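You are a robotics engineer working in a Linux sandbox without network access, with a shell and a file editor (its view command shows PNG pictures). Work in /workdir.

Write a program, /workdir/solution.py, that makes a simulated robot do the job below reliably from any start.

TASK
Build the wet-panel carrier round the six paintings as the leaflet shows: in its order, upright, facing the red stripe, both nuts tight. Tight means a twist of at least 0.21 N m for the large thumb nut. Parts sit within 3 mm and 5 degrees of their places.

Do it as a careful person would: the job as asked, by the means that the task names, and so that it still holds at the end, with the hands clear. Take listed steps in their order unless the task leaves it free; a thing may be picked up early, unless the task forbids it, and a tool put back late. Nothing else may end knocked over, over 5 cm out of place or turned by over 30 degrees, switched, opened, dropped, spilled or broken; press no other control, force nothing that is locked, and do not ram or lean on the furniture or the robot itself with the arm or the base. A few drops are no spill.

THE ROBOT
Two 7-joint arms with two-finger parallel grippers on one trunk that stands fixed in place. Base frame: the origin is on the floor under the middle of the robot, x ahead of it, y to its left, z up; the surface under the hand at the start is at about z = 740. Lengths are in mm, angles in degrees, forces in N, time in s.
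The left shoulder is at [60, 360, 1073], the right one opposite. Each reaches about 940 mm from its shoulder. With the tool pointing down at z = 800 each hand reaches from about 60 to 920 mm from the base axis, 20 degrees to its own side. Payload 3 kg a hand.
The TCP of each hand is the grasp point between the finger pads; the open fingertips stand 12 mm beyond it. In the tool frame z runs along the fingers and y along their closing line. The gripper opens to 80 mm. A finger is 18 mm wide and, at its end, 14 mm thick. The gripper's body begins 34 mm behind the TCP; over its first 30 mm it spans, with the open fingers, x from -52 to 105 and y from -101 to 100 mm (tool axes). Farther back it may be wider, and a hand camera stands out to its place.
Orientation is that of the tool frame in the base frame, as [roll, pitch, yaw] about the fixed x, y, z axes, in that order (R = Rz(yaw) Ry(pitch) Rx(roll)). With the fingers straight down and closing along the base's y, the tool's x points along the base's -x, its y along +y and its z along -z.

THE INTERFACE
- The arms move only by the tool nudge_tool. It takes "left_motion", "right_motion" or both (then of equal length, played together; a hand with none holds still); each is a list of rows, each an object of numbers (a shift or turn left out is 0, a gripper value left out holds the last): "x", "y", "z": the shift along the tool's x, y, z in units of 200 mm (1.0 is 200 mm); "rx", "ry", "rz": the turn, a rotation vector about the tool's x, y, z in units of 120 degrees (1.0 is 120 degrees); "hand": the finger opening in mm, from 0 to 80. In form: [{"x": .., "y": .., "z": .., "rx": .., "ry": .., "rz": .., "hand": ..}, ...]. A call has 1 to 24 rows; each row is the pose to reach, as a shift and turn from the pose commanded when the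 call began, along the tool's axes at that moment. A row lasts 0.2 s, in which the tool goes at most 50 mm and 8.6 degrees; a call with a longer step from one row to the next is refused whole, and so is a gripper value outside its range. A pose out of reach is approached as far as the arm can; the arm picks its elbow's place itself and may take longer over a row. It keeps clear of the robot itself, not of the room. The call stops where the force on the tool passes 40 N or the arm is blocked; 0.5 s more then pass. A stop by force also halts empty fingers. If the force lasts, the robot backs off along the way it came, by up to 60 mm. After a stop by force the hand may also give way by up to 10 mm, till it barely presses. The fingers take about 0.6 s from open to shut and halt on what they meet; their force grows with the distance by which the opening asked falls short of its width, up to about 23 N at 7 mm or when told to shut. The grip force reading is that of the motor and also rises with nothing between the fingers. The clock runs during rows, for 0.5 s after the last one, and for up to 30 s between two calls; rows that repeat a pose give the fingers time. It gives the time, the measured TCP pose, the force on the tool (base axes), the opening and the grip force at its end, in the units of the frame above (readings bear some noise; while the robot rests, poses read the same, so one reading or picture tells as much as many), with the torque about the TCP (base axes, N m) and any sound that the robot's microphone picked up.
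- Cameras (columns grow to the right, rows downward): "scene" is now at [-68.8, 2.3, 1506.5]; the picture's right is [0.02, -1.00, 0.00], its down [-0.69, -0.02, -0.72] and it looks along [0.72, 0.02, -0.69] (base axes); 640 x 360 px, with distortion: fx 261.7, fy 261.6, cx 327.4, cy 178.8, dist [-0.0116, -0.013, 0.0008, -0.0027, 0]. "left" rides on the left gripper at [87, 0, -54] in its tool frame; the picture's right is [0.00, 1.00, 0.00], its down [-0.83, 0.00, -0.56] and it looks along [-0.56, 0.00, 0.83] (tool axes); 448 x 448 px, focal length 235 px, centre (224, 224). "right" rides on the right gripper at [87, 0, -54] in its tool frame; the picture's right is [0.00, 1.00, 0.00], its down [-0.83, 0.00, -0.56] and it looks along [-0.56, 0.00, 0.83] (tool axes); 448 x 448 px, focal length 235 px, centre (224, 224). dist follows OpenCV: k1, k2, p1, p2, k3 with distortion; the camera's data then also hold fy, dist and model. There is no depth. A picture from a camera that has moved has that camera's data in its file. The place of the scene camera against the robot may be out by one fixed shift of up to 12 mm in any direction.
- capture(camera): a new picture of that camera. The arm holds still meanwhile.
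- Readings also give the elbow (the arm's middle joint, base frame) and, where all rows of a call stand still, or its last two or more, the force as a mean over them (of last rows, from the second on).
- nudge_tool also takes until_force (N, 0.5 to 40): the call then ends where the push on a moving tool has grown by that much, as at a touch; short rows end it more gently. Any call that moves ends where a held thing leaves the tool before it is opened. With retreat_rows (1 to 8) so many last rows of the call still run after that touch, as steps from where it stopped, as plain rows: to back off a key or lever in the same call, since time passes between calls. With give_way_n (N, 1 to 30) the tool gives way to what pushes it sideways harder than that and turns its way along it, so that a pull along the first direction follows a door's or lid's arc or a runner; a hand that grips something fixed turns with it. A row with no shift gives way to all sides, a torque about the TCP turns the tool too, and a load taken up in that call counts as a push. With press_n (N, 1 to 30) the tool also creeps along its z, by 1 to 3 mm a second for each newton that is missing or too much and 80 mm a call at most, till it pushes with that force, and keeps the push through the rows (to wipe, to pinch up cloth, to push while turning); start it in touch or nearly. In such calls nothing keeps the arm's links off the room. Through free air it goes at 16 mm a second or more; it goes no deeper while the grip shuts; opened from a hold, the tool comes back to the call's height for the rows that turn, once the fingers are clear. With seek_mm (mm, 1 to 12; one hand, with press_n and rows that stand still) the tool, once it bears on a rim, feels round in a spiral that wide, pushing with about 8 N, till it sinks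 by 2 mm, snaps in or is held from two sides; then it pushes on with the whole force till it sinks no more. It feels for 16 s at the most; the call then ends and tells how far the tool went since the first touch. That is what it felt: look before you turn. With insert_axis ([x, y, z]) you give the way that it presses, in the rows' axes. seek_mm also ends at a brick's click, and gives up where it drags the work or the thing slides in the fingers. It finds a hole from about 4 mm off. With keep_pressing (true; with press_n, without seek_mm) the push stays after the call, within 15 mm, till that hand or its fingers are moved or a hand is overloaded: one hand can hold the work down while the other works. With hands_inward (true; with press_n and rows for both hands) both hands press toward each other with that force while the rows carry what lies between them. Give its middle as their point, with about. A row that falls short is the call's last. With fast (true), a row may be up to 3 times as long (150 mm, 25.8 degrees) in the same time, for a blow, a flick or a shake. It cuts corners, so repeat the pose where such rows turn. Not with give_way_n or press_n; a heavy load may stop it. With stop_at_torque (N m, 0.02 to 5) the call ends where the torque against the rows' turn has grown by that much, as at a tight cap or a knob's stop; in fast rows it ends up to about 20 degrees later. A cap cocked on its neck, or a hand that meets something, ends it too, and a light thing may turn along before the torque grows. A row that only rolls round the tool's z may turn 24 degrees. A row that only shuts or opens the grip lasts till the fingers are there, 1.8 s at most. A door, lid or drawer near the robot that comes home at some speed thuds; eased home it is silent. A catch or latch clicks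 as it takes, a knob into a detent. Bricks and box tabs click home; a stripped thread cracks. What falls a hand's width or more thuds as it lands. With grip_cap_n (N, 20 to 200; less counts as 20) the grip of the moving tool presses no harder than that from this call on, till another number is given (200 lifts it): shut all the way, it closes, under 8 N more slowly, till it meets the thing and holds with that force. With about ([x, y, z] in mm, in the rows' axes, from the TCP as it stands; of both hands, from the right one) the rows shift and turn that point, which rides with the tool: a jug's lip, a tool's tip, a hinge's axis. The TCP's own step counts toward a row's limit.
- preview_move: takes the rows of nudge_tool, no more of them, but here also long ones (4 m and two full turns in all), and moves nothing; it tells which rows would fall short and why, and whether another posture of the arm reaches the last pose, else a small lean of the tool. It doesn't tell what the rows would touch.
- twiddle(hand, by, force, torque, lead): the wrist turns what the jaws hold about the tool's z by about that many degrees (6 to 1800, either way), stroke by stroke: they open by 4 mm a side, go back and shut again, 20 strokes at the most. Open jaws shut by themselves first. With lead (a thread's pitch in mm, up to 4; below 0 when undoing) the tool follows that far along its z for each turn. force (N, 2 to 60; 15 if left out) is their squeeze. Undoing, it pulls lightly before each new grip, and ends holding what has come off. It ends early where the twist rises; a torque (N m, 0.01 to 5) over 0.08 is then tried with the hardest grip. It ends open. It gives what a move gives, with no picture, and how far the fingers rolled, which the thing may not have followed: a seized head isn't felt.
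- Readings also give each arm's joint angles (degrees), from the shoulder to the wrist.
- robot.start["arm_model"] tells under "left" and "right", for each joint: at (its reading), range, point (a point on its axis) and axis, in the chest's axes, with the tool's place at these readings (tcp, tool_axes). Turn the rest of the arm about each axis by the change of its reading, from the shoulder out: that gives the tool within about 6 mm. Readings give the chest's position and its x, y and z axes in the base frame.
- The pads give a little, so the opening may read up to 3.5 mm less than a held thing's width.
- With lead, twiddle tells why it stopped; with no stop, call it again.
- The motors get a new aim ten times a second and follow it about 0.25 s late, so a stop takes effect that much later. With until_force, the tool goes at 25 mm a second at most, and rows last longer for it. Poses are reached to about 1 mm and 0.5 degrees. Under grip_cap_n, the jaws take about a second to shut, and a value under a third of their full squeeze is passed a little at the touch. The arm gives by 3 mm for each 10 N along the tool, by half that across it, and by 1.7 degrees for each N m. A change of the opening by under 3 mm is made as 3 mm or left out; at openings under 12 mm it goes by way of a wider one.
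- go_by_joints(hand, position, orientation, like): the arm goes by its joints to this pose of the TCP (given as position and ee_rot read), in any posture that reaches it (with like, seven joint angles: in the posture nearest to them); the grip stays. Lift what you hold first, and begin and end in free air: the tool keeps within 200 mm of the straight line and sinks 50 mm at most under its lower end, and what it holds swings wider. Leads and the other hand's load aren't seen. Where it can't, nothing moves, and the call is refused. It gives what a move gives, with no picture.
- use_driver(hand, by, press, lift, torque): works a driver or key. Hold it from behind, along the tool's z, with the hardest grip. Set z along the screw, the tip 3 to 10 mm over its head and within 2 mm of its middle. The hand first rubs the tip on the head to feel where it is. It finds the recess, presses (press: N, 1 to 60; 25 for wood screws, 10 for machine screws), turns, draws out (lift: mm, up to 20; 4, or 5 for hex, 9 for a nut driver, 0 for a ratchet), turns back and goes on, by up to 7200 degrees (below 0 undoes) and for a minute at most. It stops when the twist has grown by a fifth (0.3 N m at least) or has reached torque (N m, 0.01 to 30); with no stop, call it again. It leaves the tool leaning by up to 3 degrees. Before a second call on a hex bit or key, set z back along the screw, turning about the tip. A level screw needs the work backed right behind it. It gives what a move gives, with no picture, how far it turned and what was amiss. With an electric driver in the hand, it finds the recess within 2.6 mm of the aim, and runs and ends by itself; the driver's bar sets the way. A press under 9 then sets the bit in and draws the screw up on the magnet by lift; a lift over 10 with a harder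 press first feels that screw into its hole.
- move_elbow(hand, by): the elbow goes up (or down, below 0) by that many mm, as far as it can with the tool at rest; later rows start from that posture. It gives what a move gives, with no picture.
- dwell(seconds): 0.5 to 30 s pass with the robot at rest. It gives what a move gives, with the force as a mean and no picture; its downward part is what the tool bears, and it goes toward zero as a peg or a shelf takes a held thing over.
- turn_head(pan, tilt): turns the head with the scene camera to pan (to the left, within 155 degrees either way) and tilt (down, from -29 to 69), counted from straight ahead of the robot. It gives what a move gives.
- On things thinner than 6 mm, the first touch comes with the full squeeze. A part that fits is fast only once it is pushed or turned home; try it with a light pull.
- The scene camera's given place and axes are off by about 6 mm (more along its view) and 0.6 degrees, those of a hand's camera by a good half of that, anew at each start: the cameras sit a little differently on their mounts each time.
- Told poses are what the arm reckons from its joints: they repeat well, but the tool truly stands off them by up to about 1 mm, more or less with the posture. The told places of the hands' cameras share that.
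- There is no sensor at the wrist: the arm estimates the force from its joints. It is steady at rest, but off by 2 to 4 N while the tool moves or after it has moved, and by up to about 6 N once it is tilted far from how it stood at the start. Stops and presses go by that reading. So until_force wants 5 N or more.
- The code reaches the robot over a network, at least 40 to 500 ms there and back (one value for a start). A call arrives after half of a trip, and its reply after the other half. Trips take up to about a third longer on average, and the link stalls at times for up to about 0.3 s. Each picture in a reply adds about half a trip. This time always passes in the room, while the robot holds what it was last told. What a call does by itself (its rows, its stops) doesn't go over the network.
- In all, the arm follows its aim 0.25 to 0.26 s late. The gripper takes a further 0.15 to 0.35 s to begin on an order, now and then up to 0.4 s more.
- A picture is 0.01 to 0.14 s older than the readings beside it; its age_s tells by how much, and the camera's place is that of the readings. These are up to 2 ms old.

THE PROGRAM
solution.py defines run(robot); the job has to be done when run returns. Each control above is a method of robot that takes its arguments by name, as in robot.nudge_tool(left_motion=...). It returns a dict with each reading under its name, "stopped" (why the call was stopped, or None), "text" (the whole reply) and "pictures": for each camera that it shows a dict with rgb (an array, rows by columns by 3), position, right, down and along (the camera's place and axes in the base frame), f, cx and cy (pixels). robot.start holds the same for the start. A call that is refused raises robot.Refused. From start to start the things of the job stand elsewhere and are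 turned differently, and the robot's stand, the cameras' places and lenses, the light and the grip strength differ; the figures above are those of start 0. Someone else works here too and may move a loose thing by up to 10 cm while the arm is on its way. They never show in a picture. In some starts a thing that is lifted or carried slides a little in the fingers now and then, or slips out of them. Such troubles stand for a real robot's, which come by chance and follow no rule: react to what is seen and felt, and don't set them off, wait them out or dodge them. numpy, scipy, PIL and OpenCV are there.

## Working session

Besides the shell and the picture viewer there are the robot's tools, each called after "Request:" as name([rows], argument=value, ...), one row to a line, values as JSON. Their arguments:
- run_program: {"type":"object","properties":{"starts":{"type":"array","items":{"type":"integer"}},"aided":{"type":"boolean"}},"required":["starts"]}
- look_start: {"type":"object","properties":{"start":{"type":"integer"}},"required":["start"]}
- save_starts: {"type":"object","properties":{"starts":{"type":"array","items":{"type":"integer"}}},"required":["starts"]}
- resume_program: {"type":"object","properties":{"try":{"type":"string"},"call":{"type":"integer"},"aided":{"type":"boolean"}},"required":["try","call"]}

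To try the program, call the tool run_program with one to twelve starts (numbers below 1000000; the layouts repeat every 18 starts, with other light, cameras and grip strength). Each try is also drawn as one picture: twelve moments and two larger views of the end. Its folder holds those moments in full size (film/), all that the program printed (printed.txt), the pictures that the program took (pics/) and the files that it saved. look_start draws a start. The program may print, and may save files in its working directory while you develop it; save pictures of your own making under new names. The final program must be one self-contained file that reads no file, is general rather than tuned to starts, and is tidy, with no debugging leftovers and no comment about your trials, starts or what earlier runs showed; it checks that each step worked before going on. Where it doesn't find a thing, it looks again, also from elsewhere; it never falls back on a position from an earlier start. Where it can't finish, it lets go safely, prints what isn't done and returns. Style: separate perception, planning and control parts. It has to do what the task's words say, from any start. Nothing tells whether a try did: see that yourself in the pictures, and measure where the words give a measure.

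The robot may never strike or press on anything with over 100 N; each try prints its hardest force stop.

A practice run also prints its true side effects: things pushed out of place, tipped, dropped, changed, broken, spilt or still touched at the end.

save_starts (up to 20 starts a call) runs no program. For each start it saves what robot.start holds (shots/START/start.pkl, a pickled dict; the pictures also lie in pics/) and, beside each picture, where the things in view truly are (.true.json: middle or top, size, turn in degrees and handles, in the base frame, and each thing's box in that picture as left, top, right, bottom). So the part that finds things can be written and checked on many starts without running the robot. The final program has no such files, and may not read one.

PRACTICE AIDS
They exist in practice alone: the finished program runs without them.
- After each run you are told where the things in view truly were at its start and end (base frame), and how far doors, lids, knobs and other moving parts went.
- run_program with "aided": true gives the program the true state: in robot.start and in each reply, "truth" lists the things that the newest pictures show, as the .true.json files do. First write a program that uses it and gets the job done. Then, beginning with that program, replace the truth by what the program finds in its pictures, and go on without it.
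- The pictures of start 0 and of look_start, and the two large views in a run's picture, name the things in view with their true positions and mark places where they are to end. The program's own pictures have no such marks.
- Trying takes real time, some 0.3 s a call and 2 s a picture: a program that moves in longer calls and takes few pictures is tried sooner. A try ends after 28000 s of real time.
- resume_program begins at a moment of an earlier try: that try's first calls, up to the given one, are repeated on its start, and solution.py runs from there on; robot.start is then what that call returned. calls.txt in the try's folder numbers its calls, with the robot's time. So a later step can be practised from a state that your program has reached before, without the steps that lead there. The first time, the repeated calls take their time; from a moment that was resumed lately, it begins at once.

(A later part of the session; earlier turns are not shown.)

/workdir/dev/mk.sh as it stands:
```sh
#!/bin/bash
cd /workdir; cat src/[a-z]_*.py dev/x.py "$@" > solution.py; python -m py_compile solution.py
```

```bash
cd /workdir; cat dev/par.sh; cat dev/t29.py; cd dev; python final.py; cd ..; dev/mk.sh dev/y.py; time dev/par.sh t29.py 2>&1 | tail -40
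```

```text
#!/bin/bash
cd /workdir/dev; export OMP_NUM_THREADS=1 OPENBLAS_NUM_THREADS=1
python "$@" 0 1 2 3 4 5 6 7 8 > ../tmp/o1 2>&1 &
python "$@" 9 10 11 12 13 14 15 16 17 > ../tmp/o2 2>&1; wait; cat ../tmp/o1 ../tmp/o2
from h import *
import time
for i in map(int,sys.argv[1:]):
    sc=scene(i); area=pickle.load(open(f'../tmp/area{i}.pkl','rb')); t=time.time(); DEBUG.clear()
    ch=preparation(sc,area); fl=floor_of(sc); t1=time.time()-t
    msg=[]; extra=[]
    if ch is not None:
        for c in ch: c.part.pose=c.goal
        while True:
            left,places=next(open_steps(sc),([],[]))
            if not left: break
            c=next_choice(sc,left,places)
            if c.hand is None: msg.append('FAIL '+c.part.name); break
            if c.part.kind=='guard':
                t=time.time(); sp=perch(sc,area,c)
                msg.append('%s g%.1f '%(c.hand[0],c.grip.cost)+('None' if sp is None else '%d/%d'%(np.linalg.norm((sp-c.part.world())[:2,3]),wrap(yaw_of(sp)-yaw_of(c.part.world())))+' t%.1f'%(time.time()-t)))
                if sp is not None: extra.append((sp,c.part.shape.hull,(255,0,255)))
            c.part.parent,c.part.pose=fl,c.seat
            if len(extra)==2 and c.part.kind=='guard': Image.fromarray(plan_view(sc,extra,title=str(i))).save(f'../tmp/p{i}.png')
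    print(i,'t%.0f'%t1,None if ch is None else [c.part.name for c in ch],msg,flush=True)
unused: []
undefined: ['trouble']
2806 lines; longest 140
0 t20 ['bar', 'floor', 'rack'] ['l g1.5 273/0 t0.7', 'r g1.5 226/0 t0.4']
1 t109 ['nut'] ['r g1.5 160/0 t0.4', 'l g1.5 169/0 t0.3']
2 t11 ['bar', 'floor'] ['r g1.5 87/0 t0.1', 'l g1.5 255/15 t0.9']
3 t9 ['handle'] ['l g1.5 155/0 t0.2', 'r g1.5 87/0 t0.1']
4 t46 ['bar', 'nut', 'floor'] ['r g1.5 124/0 t0.2', 'l g1.5 129/0 t0.3']
5 t4 ['floor', 'rack'] ['r g1.5 116/0 t0.2', 'l g1.5 127/0 t0.2']
6 t7 ['floor', 'rack'] ['r g1.5 199/0 t0.3', 'l g1.5 195/15 t0.6']
7 t24 ['handle', 'bar', 'floor', 'rack'] ['r g1.5 94/-15 t0.2', 'l g1.5 117/0 t0.2']
8 t9 ['bar', 'floor', 'rack'] ['r g1.5 91/0 t0.1', 'l g3.0 100/-45 t0.7']
9 t23 [] ['r g1.5 260/0 t0.8', 'l g1.5 230/15 t0.7']
10 t105 ['bar', 'floor'] ['r g1.5 159/0 t0.2', 'l g1.5 201/15 t0.5']
11 t11 ['bar', 'floor'] ['r g1.5 110/15 t0.3', 'l g1.5 172/0 t0.2']
12 t49 ['bar', 'nut', 'floor', 'rack'] ['l g1.5 131/0 t0.2', 'r g1.5 123/15 t0.2']
13 t5 ['handle'] ['r g1.5 253/0 t0.6', 'l g1.5 165/0 t0.3']
14 t5 ['floor'] ['l g1.5 176/0 t0.3', 'r g1.5 93/0 t0.2']
15 t7 ['floor'] ['r g1.5 156/0 t0.3', 'l g1.5 192/0 t0.4']
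16 t24 [] ['r g1.5 211/0 t0.4', 'l g1.5 176/0 t0.3']
17 t5 ['floor'] ['l g1.5 256/-15 t1.6', 'r g1.5 122/0 t0.2']
real	4m10.129s
user	8m12.231s
sys	0m0.136s
```

```bash
cd /workdir; dev/mk.sh dev/y.py; cat dev/t78.py | head -30; cat dev/r.sh dev/n.sh
```

```text
from t66 import *
class FakeArms: pass
if __name__=='__main__':
  for s in sys.argv[1:]:
    run='/workdir/runs/053_start'+s
    V,cams=load_shots(run); sc=load_state(run+'/end.pkl',cams); D=pickle.load(open(run+'/dend.pkl','rb')); T=truths(V,sc,D); V=V[-12:]
    b=Bench(FakeArms()); b.parts=sc; b.lost={sc[i]:raised(sc[i].world(),120) for i in D}
    t0=time.time(); DEBUG.clear(); gone=b.catch_up(V)
    print(s,'gone',[p.name for p in gone],'%.0fs'%(time.time()-t0),[(d[1],round(float(d[2]),2)) for d in DEBUG if d[0]=='follow' and d[2]<.6])
    for i in D:
        p=sc[i]; t=T[i]; d=np.linalg.norm(middle_of(p)-t['centre'])
        print('   ',p.kind,'OK ' if d<4 else 'BAD','d%.0f'%d,'true t%d z%d'%(t['tilt'],t['centre'][2]),'tilt %.0f'%tilt_of(p.world()),p.parent and p.parent.kind,'sh %.2f'%support(best_views(V,middle_of(p)),sc,p)[0],flush=True)
    idx={p:i for i,p in enumerate(sc)}
    pickle.dump(dict(parts=[(p.kind,p.pose,idx.get(p.parent),p.name) for p in sc],cams={k:c.pose for k,c in cams.items()}),open(run+'/found.pkl','wb'))
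#!/bin/bash
# short report of run $1: per start, key notes
for f in /workdir/runs/$(printf %03d $1)_start*; do echo "--- $(basename $f): $(tail -n 1 $f/printed.txt)"; grep '^N' $f/log.txt | sed -e 's/^N //' -e 's/  */ /g' -e 's/np.float64//g' -e 's/\[ /[/g' -e 's/ \]/]/g' | grep -E "${2:-trouble|plan}" | cut -c1-${3:-220}; done
#!/bin/bash
# notes of run $1 (start $2), optional grep pattern $3
f=$(ls -d /workdir/runs/$(printf %03d $1)_start$2* | tail -1)
grep '^N' $f/log.txt | sed -e 's/^N //' -e 's/  */ /g' -e 's/np.float64//g' -e 's/\[ /[/g' -e 's/ \]/]/g' | grep -E "${3:-.}"
```

Request:
run_program(starts=[158,172,173,174], aided=true)

```text
start 158: the program ran to its end; ended at 1418 s after 849 calls; force stops 0; side effects: none; picture: runs/059_start158/film.png
truly, at the start (base frame, mm): carrier floor middle [635.0, 73.0, 816.0], turned 17.0 degrees; grooved end wall middle [658.0, 480.0, 805.0], turned -117.0 degrees; plywood guard middle [551.0, 292.0, 763.0], turned -86.0 degrees; grooved end wall middle [698.0, -296.0, 805.0], turned 77.0 degrees; plywood guard middle [645.0, -169.0, 763.0], turned -83.0 degrees; landscape painting middle [744.0, -157.0, 795.0], turned -83.0 degrees; landscape painting middle [591.0, 295.0, 795.0], turned -86.0 degrees; landscape painting middle [803.0, -149.0, 795.0], turned -83.0 degrees; landscape painting middle [711.0, 304.0, 795.0], turned -86.0 degrees; landscape painting middle [684.0, -164.0, 795.0], turned -83.0 degrees; landscape painting middle [651.0, 299.0, 795.0], turned -86.0 degrees; clamping bar middle [443.0, 107.0, 746.0], turned -97.0 degrees; carrying handle middle [431.0, 361.0, 767.0], turned -57.0 degrees; large thumb nut middle [657.0, -420.0, 747.0], turned -39.0 degrees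; large thumb nut middle [474.0, -209.0, 747.0], turned 61.0 degrees; mortised block middle [698.0, -296.0, 748.0], turned -103.0 degrees
truly, at the end (base frame, mm): carrier floor middle [656.0, 73.0, 816.0], turned 15.0 degrees; grooved end wall middle [731.0, 93.0, 804.0], turned -165.0 degrees; plywood guard middle [640.0, 133.0, 773.0], turned -165.0 degrees; grooved end wall middle [581.0, 52.0, 804.0], turned 15.0 degrees; landscape painting middle [645.0, 115.0, 805.0], turned 15.0 degrees; landscape painting middle [650.0, 98.0, 805.0], turned 15.0 degrees; landscape painting middle [664.0, 46.0, 805.0], turned 15.0 degrees; landscape painting middle [667.0, 29.0, 805.0], turned 15.0 degrees; clamping bar middle [656.0, 72.0, 865.0], turned -165.0 degrees; carrying handle middle [655.0, 71.0, 898.0], turned -165.0 degrees; large thumb nut middle [558.0, 46.0, 884.0], turned -164.0 degrees; large thumb nut middle [753.0, 99.0, 884.0], turned 76.0 degrees
The carrier is built and both nuts are tight.

start 172: the program ran to its end; ended at 1528 s after 798 calls; force stops 0; side effects: none; picture: runs/059_start172/film.png
truly, at the start (base frame, mm): carrier floor middle [782.0, 219.0, 816.0], turned -83.0 degrees; grooved end wall middle [719.0, 607.0, 805.0], turned -92.0 degrees; plywood guard middle [647.0, 478.0, 763.0], turned -88.0 degrees; grooved end wall middle [882.0, -231.0, 805.0], turned 78.0 degrees; plywood guard middle [627.0, -95.0, 763.0], turned -79.0 degrees; landscape painting middle [725.0, -75.0, 795.0], turned -79.0 degrees; landscape painting middle [687.0, 480.0, 795.0], turned -88.0 degrees; landscape painting middle [784.0, -63.0, 795.0], turned -79.0 degrees; landscape painting middle [806.0, 484.0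, 795.0], turned -88.0 degrees; landscape painting middle [666.0, -87.0, 795.0], turned -79.0 degrees; landscape painting middle [746.0, 482.0, 795.0], turned -88.0 degrees; clamping bar middle [609.0, 197.0, 746.0], turned -92.0 degrees; carrying handle middle [572.0, 450.0, 767.0], turned -103.0 degrees; large thumb nut middle [535.0, 273.0, 747.0], turned 49.0 degrees; large thumb nut middle [538.0, 207.0, 747.0], turned -26.0 degrees; slotted drying block middle [726.0, 481.0, 750.0], turned -88.0 degrees
truly, at the end (base frame, mm): carrier floor middle [644.0, 143.0, 816.0], turned -123.0 degrees; grooved end wall middle [687.0, 208.0, 804.0], turned -123.0 degrees; plywood guard middle [592.0, 178.0, 773.0], turned -123.0 degrees; grooved end wall middle [602.0, 77.0, 804.0], turned 57.0 degrees; landscape painting middle [683.0, 118.0, 805.0], turned -123.0 degrees; landscape painting middle [668.0, 128.0, 805.0], turned -123.0 degrees; landscape painting middle [636.0, 147.0, 805.0], turned -123.0 degrees; landscape painting middle [621.0, 157.0, 805.0], turned -123.0 degrees; landscape painting middle [606.0, 167.0, 805.0], turned -123.0 degrees; clamping bar middle [645.0, 142.0, 865.0], turned 57.0 degrees; carrying handle middle [645.0, 143.0, 898.0], turned 56.0 degrees; large thumb nut middle [589.0, 58.0, 884.0], turned -172.0 degrees; large thumb nut middle [700.0, 227.0, 884.0], turned 112.0 degrees
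The carrier is built and both nuts are tight.

start 173: the program ran to its end; ended at 1545 s after 843 calls; force stops 0; side effects: none; picture: runs/059_start173/film.png
truly, at the start (base frame, mm): carrier floor middle [709.0, 200.0, 816.0], turned -117.0 degrees; grooved end wall middle [747.0, 634.0, 805.0], turned -86.0 degrees; plywood guard middle [552.0, 476.0, 763.0], turned -86.0 degrees; grooved end wall middle [672.0, -232.0, 805.0], turned 78.0 degrees; plywood guard middle [665.0, -66.0, 763.0], turned -105.0 degrees; landscape painting middle [761.0, -92.0, 795.0], turned -105.0 degrees; landscape painting middle [592.0, 479.0, 795.0], turned -86.0 degrees; landscape painting middle [819.0, -108.0, 795.0], turned -105.0 degrees; landscape painting middle [712.0, 488.0, 795.0], turned -86.0 degrees; landscape painting middle [703.0, -76.0, 795.0], turned -105.0 degrees; landscape painting middle [652.0, 483.0, 795.0], turned -86.0 degrees; clamping bar middle [527.0, 148.0, 746.0], turned -97.0 degrees; carrying handle middle [435.0, 486.0, 767.0], turned -99.0 degrees; large thumb nut middle [451.0, -9.0, 747.0], turned -138.0 degrees; large thumb nut middle [454.0, 165.0, 747.0], turned -14.0 degrees; slotted drying block middle [632.0, 482.0, 750.0], turned -86.0 degrees
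truly, at the end (base frame, mm): carrier floor middle [634.0, 124.0, 816.0], turned -131.0 degrees; grooved end wall middle [684.0, 183.0, 804.0], turned -131.0 degrees; plywood guard middle [586.0, 165.0, 773.0], turned -130.0 degrees; grooved end wall middle [583.0, 64.0, 804.0], turned 49.0 degrees; landscape painting middle [668.0, 94.0, 805.0], turned -130.0 degrees; landscape painting middle [654.0, 105.0, 805.0], turned -130.0 degrees; landscape painting middle [627.0, 129.0, 805.0], turned -130.0 degrees; landscape painting middle [614.0, 142.0, 805.0], turned -130.0 degrees; landscape painting middle [600.0, 154.0, 805.0], turned -130.0 degrees; clamping bar middle [634.0, 124.0, 865.0], turned 49.0 degrees; carrying handle middle [633.0, 124.0, 898.0], turned 49.0 degrees; large thumb nut middle [568.0, 47.0, 884.0], turned 51.0 degrees; large thumb nut middle [700.0, 200.0, 884.0], turned 93.0 degrees
The carrier is built and both nuts are tight.

start 174: the program ran to its end; ended at 1762 s after 1023 calls; force stops 0; side effects: none; picture: runs/059_start174/film.png
truly, at the start (base frame, mm): carrier floor middle [762.0, 163.0, 816.0], turned 175.0 degrees; grooved end wall middle [717.0, 547.0, 805.0], turned -102.0 degrees; plywood guard middle [625.0, 393.0, 763.0], turned -90.0 degrees; grooved end wall middle [701.0, -353.0, 805.0], turned 94.0 degrees; plywood guard middle [700.0, -119.0, 763.0], turned -96.0 degrees; landscape painting middle [799.0, -131.0, 795.0], turned -96.0 degrees; landscape painting middle [665.0, 393.0, 795.0], turned -90.0 degrees; landscape painting middle [859.0, -137.0, 795.0], turned -96.0 degrees; landscape painting middle [785.0, 393.0, 795.0], turned -90.0 degrees; landscape painting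 middle [740.0, -124.0, 795.0], turned -96.0 degrees; landscape painting middle [725.0, 393.0, 795.0], turned -90.0 degrees; clamping bar middle [564.0, 64.0, 746.0], turned 94.0 degrees; carrying handle middle [513.0, 368.0, 767.0], turned -96.0 degrees; large thumb nut middle [810.0, -283.0, 747.0], turned -125.0 degrees; large thumb nut middle [635.0, -33.0, 747.0], turned 6.0 degrees; slotted drying block middle [779.0, -128.0, 750.0], turned -96.0 degrees
truly, at the end (base frame, mm): carrier floor middle [640.0, 87.0, 816.0], turned -173.0 degrees; grooved end wall middle [717.0, 96.0, 804.0], turned -173.0 degrees; grooved end wall middle [563.0, 77.0, 804.0], turned 7.0 degrees; landscape painting middle [646.0, 41.0, 805.0], turned -173.0 degrees; landscape painting middle [643.0, 60.0, 805.0], turned -173.0 degrees; landscape painting middle [637.0, 113.0, 805.0], turned -173.0 degrees; landscape painting middle [634.0, 131.0, 805.0], turned -173.0 degrees; clamping bar middle [640.0, 87.0, 865.0], turned -173.0 degrees; carrying handle middle [640.0, 87.0, 898.0], turned 7.0 degrees; large thumb nut middle [540.0, 74.0, 884.0], turned -13.0 degrees; large thumb nut middle [740.0, 99.0, 884.0], turned -180.0 degrees
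Trouble: the left hand was stopped on its way
Trouble: the nut isn't where it was
The carrier is built and both nuts are tight.
```

```bash
cd /workdir; dev/r.sh 59 "trouble|stroke|nutfit" 170 | cut -c1-170; ls runs/059_start172
```

```text
--- 059_start158: The carrier is built and both nuts are tight.
nutfit 142.6 [0.69 26.29] T d[0. 0.5 0.4] yaw -40.3 tilt 0
nutfit 139.8 [0.68 26.12] T d[0.5 0.9 0.2] yaw -43.4 tilt 0
nutfit 139.9 [0.64 26.19] T d[0.9 0.8 0.1] yaw -43.3 tilt 0
nutfit 137.6 [0.71 21.8] T d[0.3 0.8 1.4] yaw 60.3 tilt 0
nutfit 142.9 [0.57 26.8] T d[-0.2 0.5 0.1] yaw 61.4 tilt 0
nutfit 140.1 [0.6 26.75] T d[-0.7 0.9 -0.1] yaw 60.3 tilt 0
nutfit 140.8 [0.64 26.73] T d[-0.2 0.4 -0.8] yaw 60.4 tilt 0
nutfit 137.7 [0.69 25.5] T d[-0.2 0.3 0.3] yaw 61.5 tilt 0
nutfit 137.5 [0.63 25.53] T d[0.1 -0.2 0.5] yaw 61.5 tilt 0
nutfit 136.8 [0.68 25.02] T d[-1.1 0.7 1.2] yaw -52.2 tilt 0
nutfit 138.3 [0.61 25.1] T d[0.6 0.4 0.7] yaw 60.7 tilt 0
nutfit 136.8 [0.72 20.79] T d[-0.7 0.8 1.2] yaw 8.7 tilt 0
nutfit 137.1 [0.67 25.05] T d[-0.3 0.6 0.9] yaw 8.7 tilt 0
stroke [26.9, 26.9, 26.9, 26.9, 26.9, 26.9, 26.9, 26.9, 26.9] -0.09
stroke [27.2, 27.2, 27.2, 27.2, 27.2, 27.2, 27.2, 27.2, 27.2] -0.01
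stroke [27.2, 27.2, 27.2, 27.2, 27.2, 27.2, 27.2, 27.2, 27.2] 0.09
nutfit 136.4 [0.67 23.27] T d[0.6 1. 0.6] yaw -76.3 tilt 0
stroke [27.2, 27.2, 27.2, 27.2, 26.9, 26.6, 26.6, 26.6, 26.6] 0.31
stroke [26.6, 26.9, 27.2, 26.6, 26.6, 27.2, 26.6, 26.6, 27.2] 0.27
stroke [27.2, 26.6, 27.2, 26.9, 26.6, 27.2, 27.2, 26.6, 26.9] 0.57
stroke [26.9, 26.6, 26.6, 27.2, 26.6, 26.9, 27.2, 26.6, 26.6] 0.47
nutfit 137.1 [0.59 25.46] T d[0.3 0.4 0.9] yaw -52.4 tilt 0
stroke [26.9, 26.9, 26.9, 26.9, 26.9, 26.9, 26.9, 26.9, 26.9] 0.14
stroke [26.9, 26.9, 26.9, 26.9, 26.9, 26.9, 26.9, 26.9, 26.9] 0.02
stroke [27.2, 27.2, 27.2, 27.2, 27.2, 27.2, 27.2, 26.9, 26.6] 0.27
nutfit 136.3 [0.61 25.45] T d[0.2 0.5 0.7] yaw 60.7 tilt 0
stroke [26.6, 26.9, 26.6, 27.2, 26.9, 26.6, 26.9, 26.9, 26.6] 0.32
stroke [26.6, 26.9, 26.6, 27.2, 26.9, 26.6, 26.9, 26.9, 26.6] 0.19
stroke [26.6, 26.9, 26.6, 27.2, 26.9, 26.6, 26.9, 26.9, 26.6] 0.28
nutfit 136.5 [0.68 25.] T d[0.6 0.6 0.5] yaw 4.2 tilt 0
stroke [26.6, 26.6, 26.6, 27.2, 26.9, 26.6, 27.2, 26.9, 26.6] 0.4
stroke [26.6, 26.9, 26.6, 27.2, 26.9, 26.6, 27.2, 26.9, 26.6] 0.3
--- 059_start172: The carrier is built and both nuts are tight.
nutfit 143.3 [0.72 26.86] T d[-0.6 0.5 -0.3] yaw -25.6 tilt 0
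nutfit 140.7 [0.68 28.41] T d[-0.7 1. -0.7] yaw -20.5 tilt 0
nutfit 140.8 [0.72 26.8] T d[-0.7 0.9 -0.8] yaw -20.4 tilt 0
nutfit 138.2 [0.72 25.55] T d[-0.8 1. -0.2] yaw -16.4 tilt 0
nutfit 143.2 [0.6 28.62] T d[-1.2 0.5 -0.2] yaw 49.2 tilt 0
nutfit 140.6 [0.65 28.38] T d[-0.5 -0.1 -0.6] yaw 46.2 tilt 0
nutfit 140.7 [0.63 26.79] T d[-0.4 -0.1 -0.7] yaw 46.1 tilt 0
nutfit 138.0 [0.66 25.58] T d[-1.3 -0. -0.] yaw 45.3 tilt 0
nutfit 138.3 [0.52 25.53] T d[-1.7 0.4 -0.3] yaw 45.6 tilt 0
nutfit 137.3 [0.69 26.38] T d[-1.3 0.1 -0.3] yaw -31.5 tilt 0
nutfit 138.3 [0.68 25.53] T d[-0.8 0.3 -0.3] yaw -15.6 tilt 0
nutfit 136.9 [0.65 23.31] T d[-0.4 0.8 0.1] yaw -72.3 tilt 0
nutfit 137.1 [0.69 25.52] T d[-0.6 0.6 -0.1] yaw -72.3 tilt 0
stroke [27.0, 26.5, 26.5, 26.5, 26.5, 26.7, 27.0, 26.8, 26.5] 0.33
stroke [26.5, 26.9, 26.5, 27.0, 27.0, 26.5, 27.0, 27.0, 26.5] 0.24
stroke [26.5, 27.0, 26.5, 27.0, 27.0, 26.5, 26.9, 27.0, 26.7] 0.09
nutfit 136.9 [0.49 25.51] T d[-1.3 0.2 0.1] yaw -30.8 tilt 0
stroke [26.5, 26.8, 27.0, 26.7, 26.7, 27.0, 26.7, 26.8, 27.0] 0.31
stroke [27.0, 26.7, 27.0, 26.7, 26.7, 27.0, 26.7, 26.7, 27.0] 0.35
stroke [27.0, 26.7, 27.0, 26.7, 26.5, 27.0, 26.8, 26.7, 27.0] 0.24
nutfit 136.9 [0.68 25.53] T d[-1.1 0.2 0.1] yaw 58.1 tilt 0
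stroke [26.5, 27.0, 26.5, 26.9, 27.0, 26.5, 26.8, 27.0, 26.7] 0.07
stroke [26.5, 27.0, 26.7, 26.8, 27.0, 26.5, 26.7, 27.0, 26.7] 0.19
--- 059_start173: The carrier is built and both nuts are tight.
nutfit 143.2 [0.62 26.5] T d[0.6 1.8 -0.2] yaw -14.8 tilt 0
nutfit 140.5 [0.66 26.4] T d[0.7 0.8 -0.5] yaw -14.8 tilt 0
nutfit 140.3 [0.62 26.43] T d[0.8 0.9 -0.3] yaw -14.8 tilt 0
nutfit 138.0 [0.66 23.6] T d[1. 1. -0.] yaw -48.7 tilt 0
nutfit 142.0 [0.59 26.49] T d[0.8 1.2 1.] yaw 42.0 tilt 0
nutfit 139.6 [0.6 26.4] T d[0.8 1.4 0.4] yaw 44.0 tilt 0
nutfit 139.8 [0.59 26.41] T d[0.8 1.5 0.2] yaw 44.0 tilt 0
nutfit 137.1 [0.64 21.2] T d[0.4 2. 0.9] yaw 44.2 tilt 0
nutfit 138.1 [0.75 25.27] T d[-0.3 1.8 -0.1] yaw -48.6 tilt 0
nutfit 137.4 [0.7 24.81] T d[-0.2 0.7 -0.4] yaw -27.5 tilt 0
nutfit 137.5 [0.66 25.26] T d[-0.3 1. -0.5] yaw -27.6 tilt 0
stroke [26.7, 26.7, 26.7, 26.7, 26.7, 26.7, 26.7, 26.7, 26.7] 0.03
stroke [26.8, 26.8, 26.8, 26.8, 26.8, 26.8, 26.7, 26.7, 26.7] 0.14
stroke [26.8, 26.8, 26.8, 26.8, 26.8, 26.8, 26.8, 26.9, 27.2] 0.23
nutfit 136.5 [0.68 25.24] T d[1.2 0.7 0.5] yaw 73.4 tilt 0
stroke [27.3, 26.7, 26.7, 27.0, 27.2, 26.7, 26.9, 27.3, 26.8] -0.01
stroke [26.7, 27.3, 26.9, 26.7, 27.2, 26.9, 26.7, 27.2, 27.2] 0.25
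stroke [27.0, 27.0, 27.3, 26.7, 26.9, 27.2, 26.8, 26.8, 27.3] 0.29
nutfit 137.2 [0.65 23.18] T d[1.1 1.9 0.8] yaw 44.0 tilt 0
stroke [27.3, 27.3, 27.3, 27.3, 27.3, 27.3, 27.3, 27.3, 27.3] 0.06
stroke [27.2, 27.2, 27.2, 27.2, 27.2, 27.2, 27.2, 27.2, 27.2] 0.17
stroke [27.2, 27.2, 27.2, 27.2, 27.2, 27.2, 27.2, 27.2, 27.2] -0.03
nutfit 136.3 [0.64 23.18] T d[1.1 1.3 0.7] yaw -39.8 tilt 0
stroke [27.0, 27.0, 27.0, 27.0, 27.0, 27.0, 27.0, 27.0, 26.9] 0.1
stroke [26.7, 26.7, 26.7, 26.7, 26.7, 26.7, 27.2, 27.0, 26.7] 0.26
stroke [26.7, 27.0, 26.7, 27.2, 27.0, 26.7, 27.2, 27.0, 26.7] 0.32
stroke [26.7, 27.0, 26.7, 27.2, 27.0, 26.7, 27.2, 27.0, 26.7] 0.15
nutfit 136.5 [0.64 25.22] T d[0.6 0.8 0.5] yaw 44.8 tilt 0
stroke [27.3, 26.8, 27.3, 26.8, 26.7, 27.3, 26.9, 26.8, 27.2] 0.13
stroke [27.3, 26.8, 27.3, 26.8, 26.7, 27.3, 27.0, 26.7, 27.2] 0.22
--- 059_start174: The carrier is built and both nuts are tight.
!!!! trouble the left hand was stopped on its way ['prepare', 'put_aside', 'set_down', 'reach', 'travel', 'move']
!!!! trouble the nut isn't where it was ['assemble', 'take', 'close_on', 'sight']
nutfit 142.9 [0.57 26.79] T d[0.7 0.9 0.1] yaw 1.3 tilt 0
nutfit 140.3 [0.57 26.69] T d[0.6 0.4 -0.3] yaw 0.4 tilt 0
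nutfit 140.7 [0.58 26.76] T d[0.6 0.4 -0.7] yaw 0.4 tilt 0
nutfit 138.0 [0.61 23.72] T d[0.6 0.5 0.] yaw 7.6 tilt 0
nutfit 143.0 [0.73 26.38] T d[0.7 0.4 0.] yaw 37.7 tilt 0
nutfit 140.5 [0.74 26.2] T d[-0.1 0.7 -0.5] yaw 42.7 tilt 0
nutfit 140.4 [0.74 26.27] T d[0.1 0.4 -0.4] yaw 42.7 tilt 0
nutfit 137.8 [0.71 25.16] T d[-0.2 0.4 0.2] yaw 43.6 tilt 0
nutfit 137.8 [0.72 25.12] T d[-0.1 0.6 0.2] yaw 43.7 tilt 0
nutfit 137.0 [0.71 23.02] T d[0.1 0.2 -0.] yaw 13.4 tilt 0
nutfit 138.1 [0.61 25.48] T d[0.7 0.5 -0.1] yaw 8.4 tilt 0
nutfit 136.2 [0.72 22.95] T d[0.1 0.7 0.8] yaw 60.7 tilt 0
nutfit 137.3 [0.59 25.48] T d[0.3 0.6 -0.3] yaw 60.7 tilt 0
stroke [27.3, 27.3, 27.3, 27.3, 27.3, 27.3, 27.3, 27.3, 27.3] 0.05
stroke [27.1, 26.6, 26.6, 27.1, 27.3, 26.6, 27.1, 27.3, 26.6] 0.01
stroke [26.6, 27.3, 26.6, 27.1, 27.3, 26.6, 26.8, 27.3, 26.8] 0.02
nutfit 136.8 [0.62 25.49] T d[0.4 1. 0.2] yaw -49.2 tilt 0
stroke [26.6, 27.3, 26.6, 26.8, 27.3, 26.6, 26.6, 27.3, 26.8] 0.29
nutfit 137.4 [0.72 25.1] T d[0.3 -0.2 -0.4] yaw 13.0 tilt 0
stroke [27.3, 27.3, 27.3, 27.3, 27.3, 27.3, 27.3, 27.3, 27.3] 0.02
stroke [27.3, 27.3, 27.3, 27.3, 27.3, 27.3, 27.3, 27.1, 26.6] 0.2
stroke [26.6, 26.6, 26.6, 26.6, 26.6, 27.3, 26.8, 26.6, 27.3] 0.13
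nutfit 136.7 [0.75 25.11] T d[0.4 -0.5 0.3] yaw -16.8 tilt 0
stroke [27.3, 26.6, 27.3, 26.8, 26.6, 27.3, 27.1, 26.6, 27.1] 0.22
stroke [27.1, 26.6, 27.1, 27.1, 26.6, 27.3, 27.1, 26.6, 27.1] 0.34
nutfit 136.5 [0.69 25.48] T d[0.3 0.5 0.5] yaw -50.9 tilt 0
stroke [26.6, 27.3, 26.8, 26.8, 27.3, 26.6, 26.6, 27.3, 27.1] 0.0
stroke [26.8, 27.3, 26.8, 26.6, 27.3, 26.6, 26.6, 27.3, 27.1] 0.11
area.pkl
c133.pkl
c163.pkl
c195.pkl
c243.pkl
c292.pkl
c331.pkl
c366.pkl
c402.pkl
c440.pkl
c479.pkl
c516.pkl
c546.pkl
c577.pkl
c601.pkl
calls.txt
film
film.png
front.pkl
helds.pkl
log.txt
pics
printed.txt
shots.pkl
solution.py
```

View /workdir/runs/059_start174/film.png

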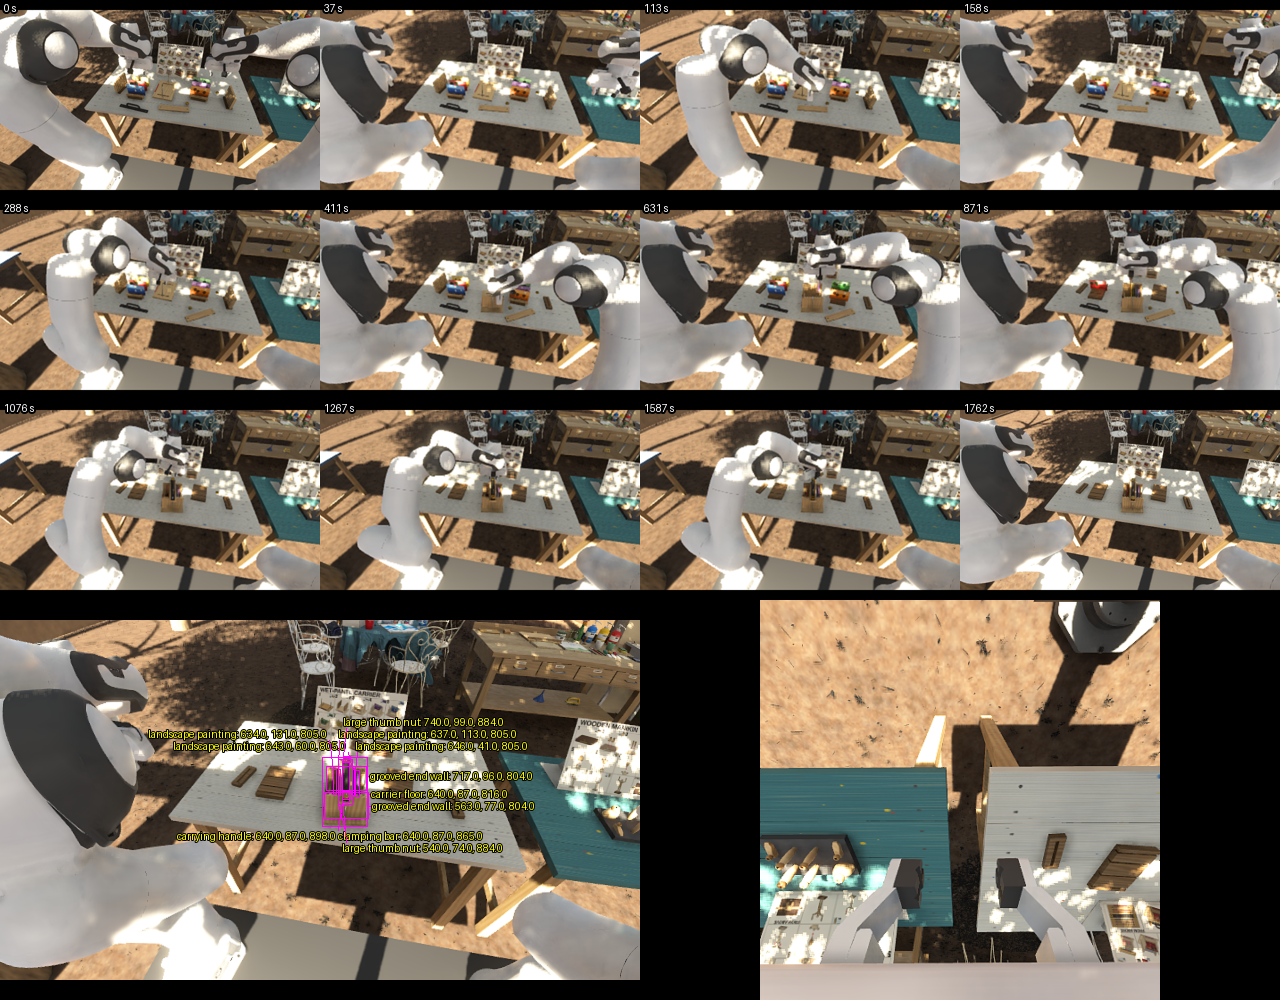

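```bash
cd /workdir; cp -r src tmp/src_059; cd dev; python final.py; cd ..; grep -n "dbg\|DEBUG\|note(\|open(\|pickle" solution.py; head -30 solution.py
```

```text
unused: []
undefined: ['trouble']
2806 lines; longest 140
"""Builds the wet-panel carrier round its six paintings, as the leaflet shows.

Parts of the program:
  models      the shapes of the parts and of the hand
  perception  finds the parts in pictures and fits their poses to the edges seen
  planning    reach, clearance and the choice of grips and of the place to work at
  control     arm and gripper moves
  the job     the leaflet's steps, each one checked before the next begins

Lengths are in mm and angles in degrees, unless a name or a comment says otherwise.
"""
import copy
import heapq
import itertools
from collections import Counter, namedtuple

import cv2
import numpy as np
from scipy.ndimage import gaussian_filter1d
from scipy.optimize import linear_sum_assignment
from scipy.spatial import cKDTree
from scipy.spatial.transform import Rotation

# =====================================================================================
# Models
# =====================================================================================

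X, Y, Z = np.eye(3)
HANDS = ("left", "right")
TABLE = 740.0
```

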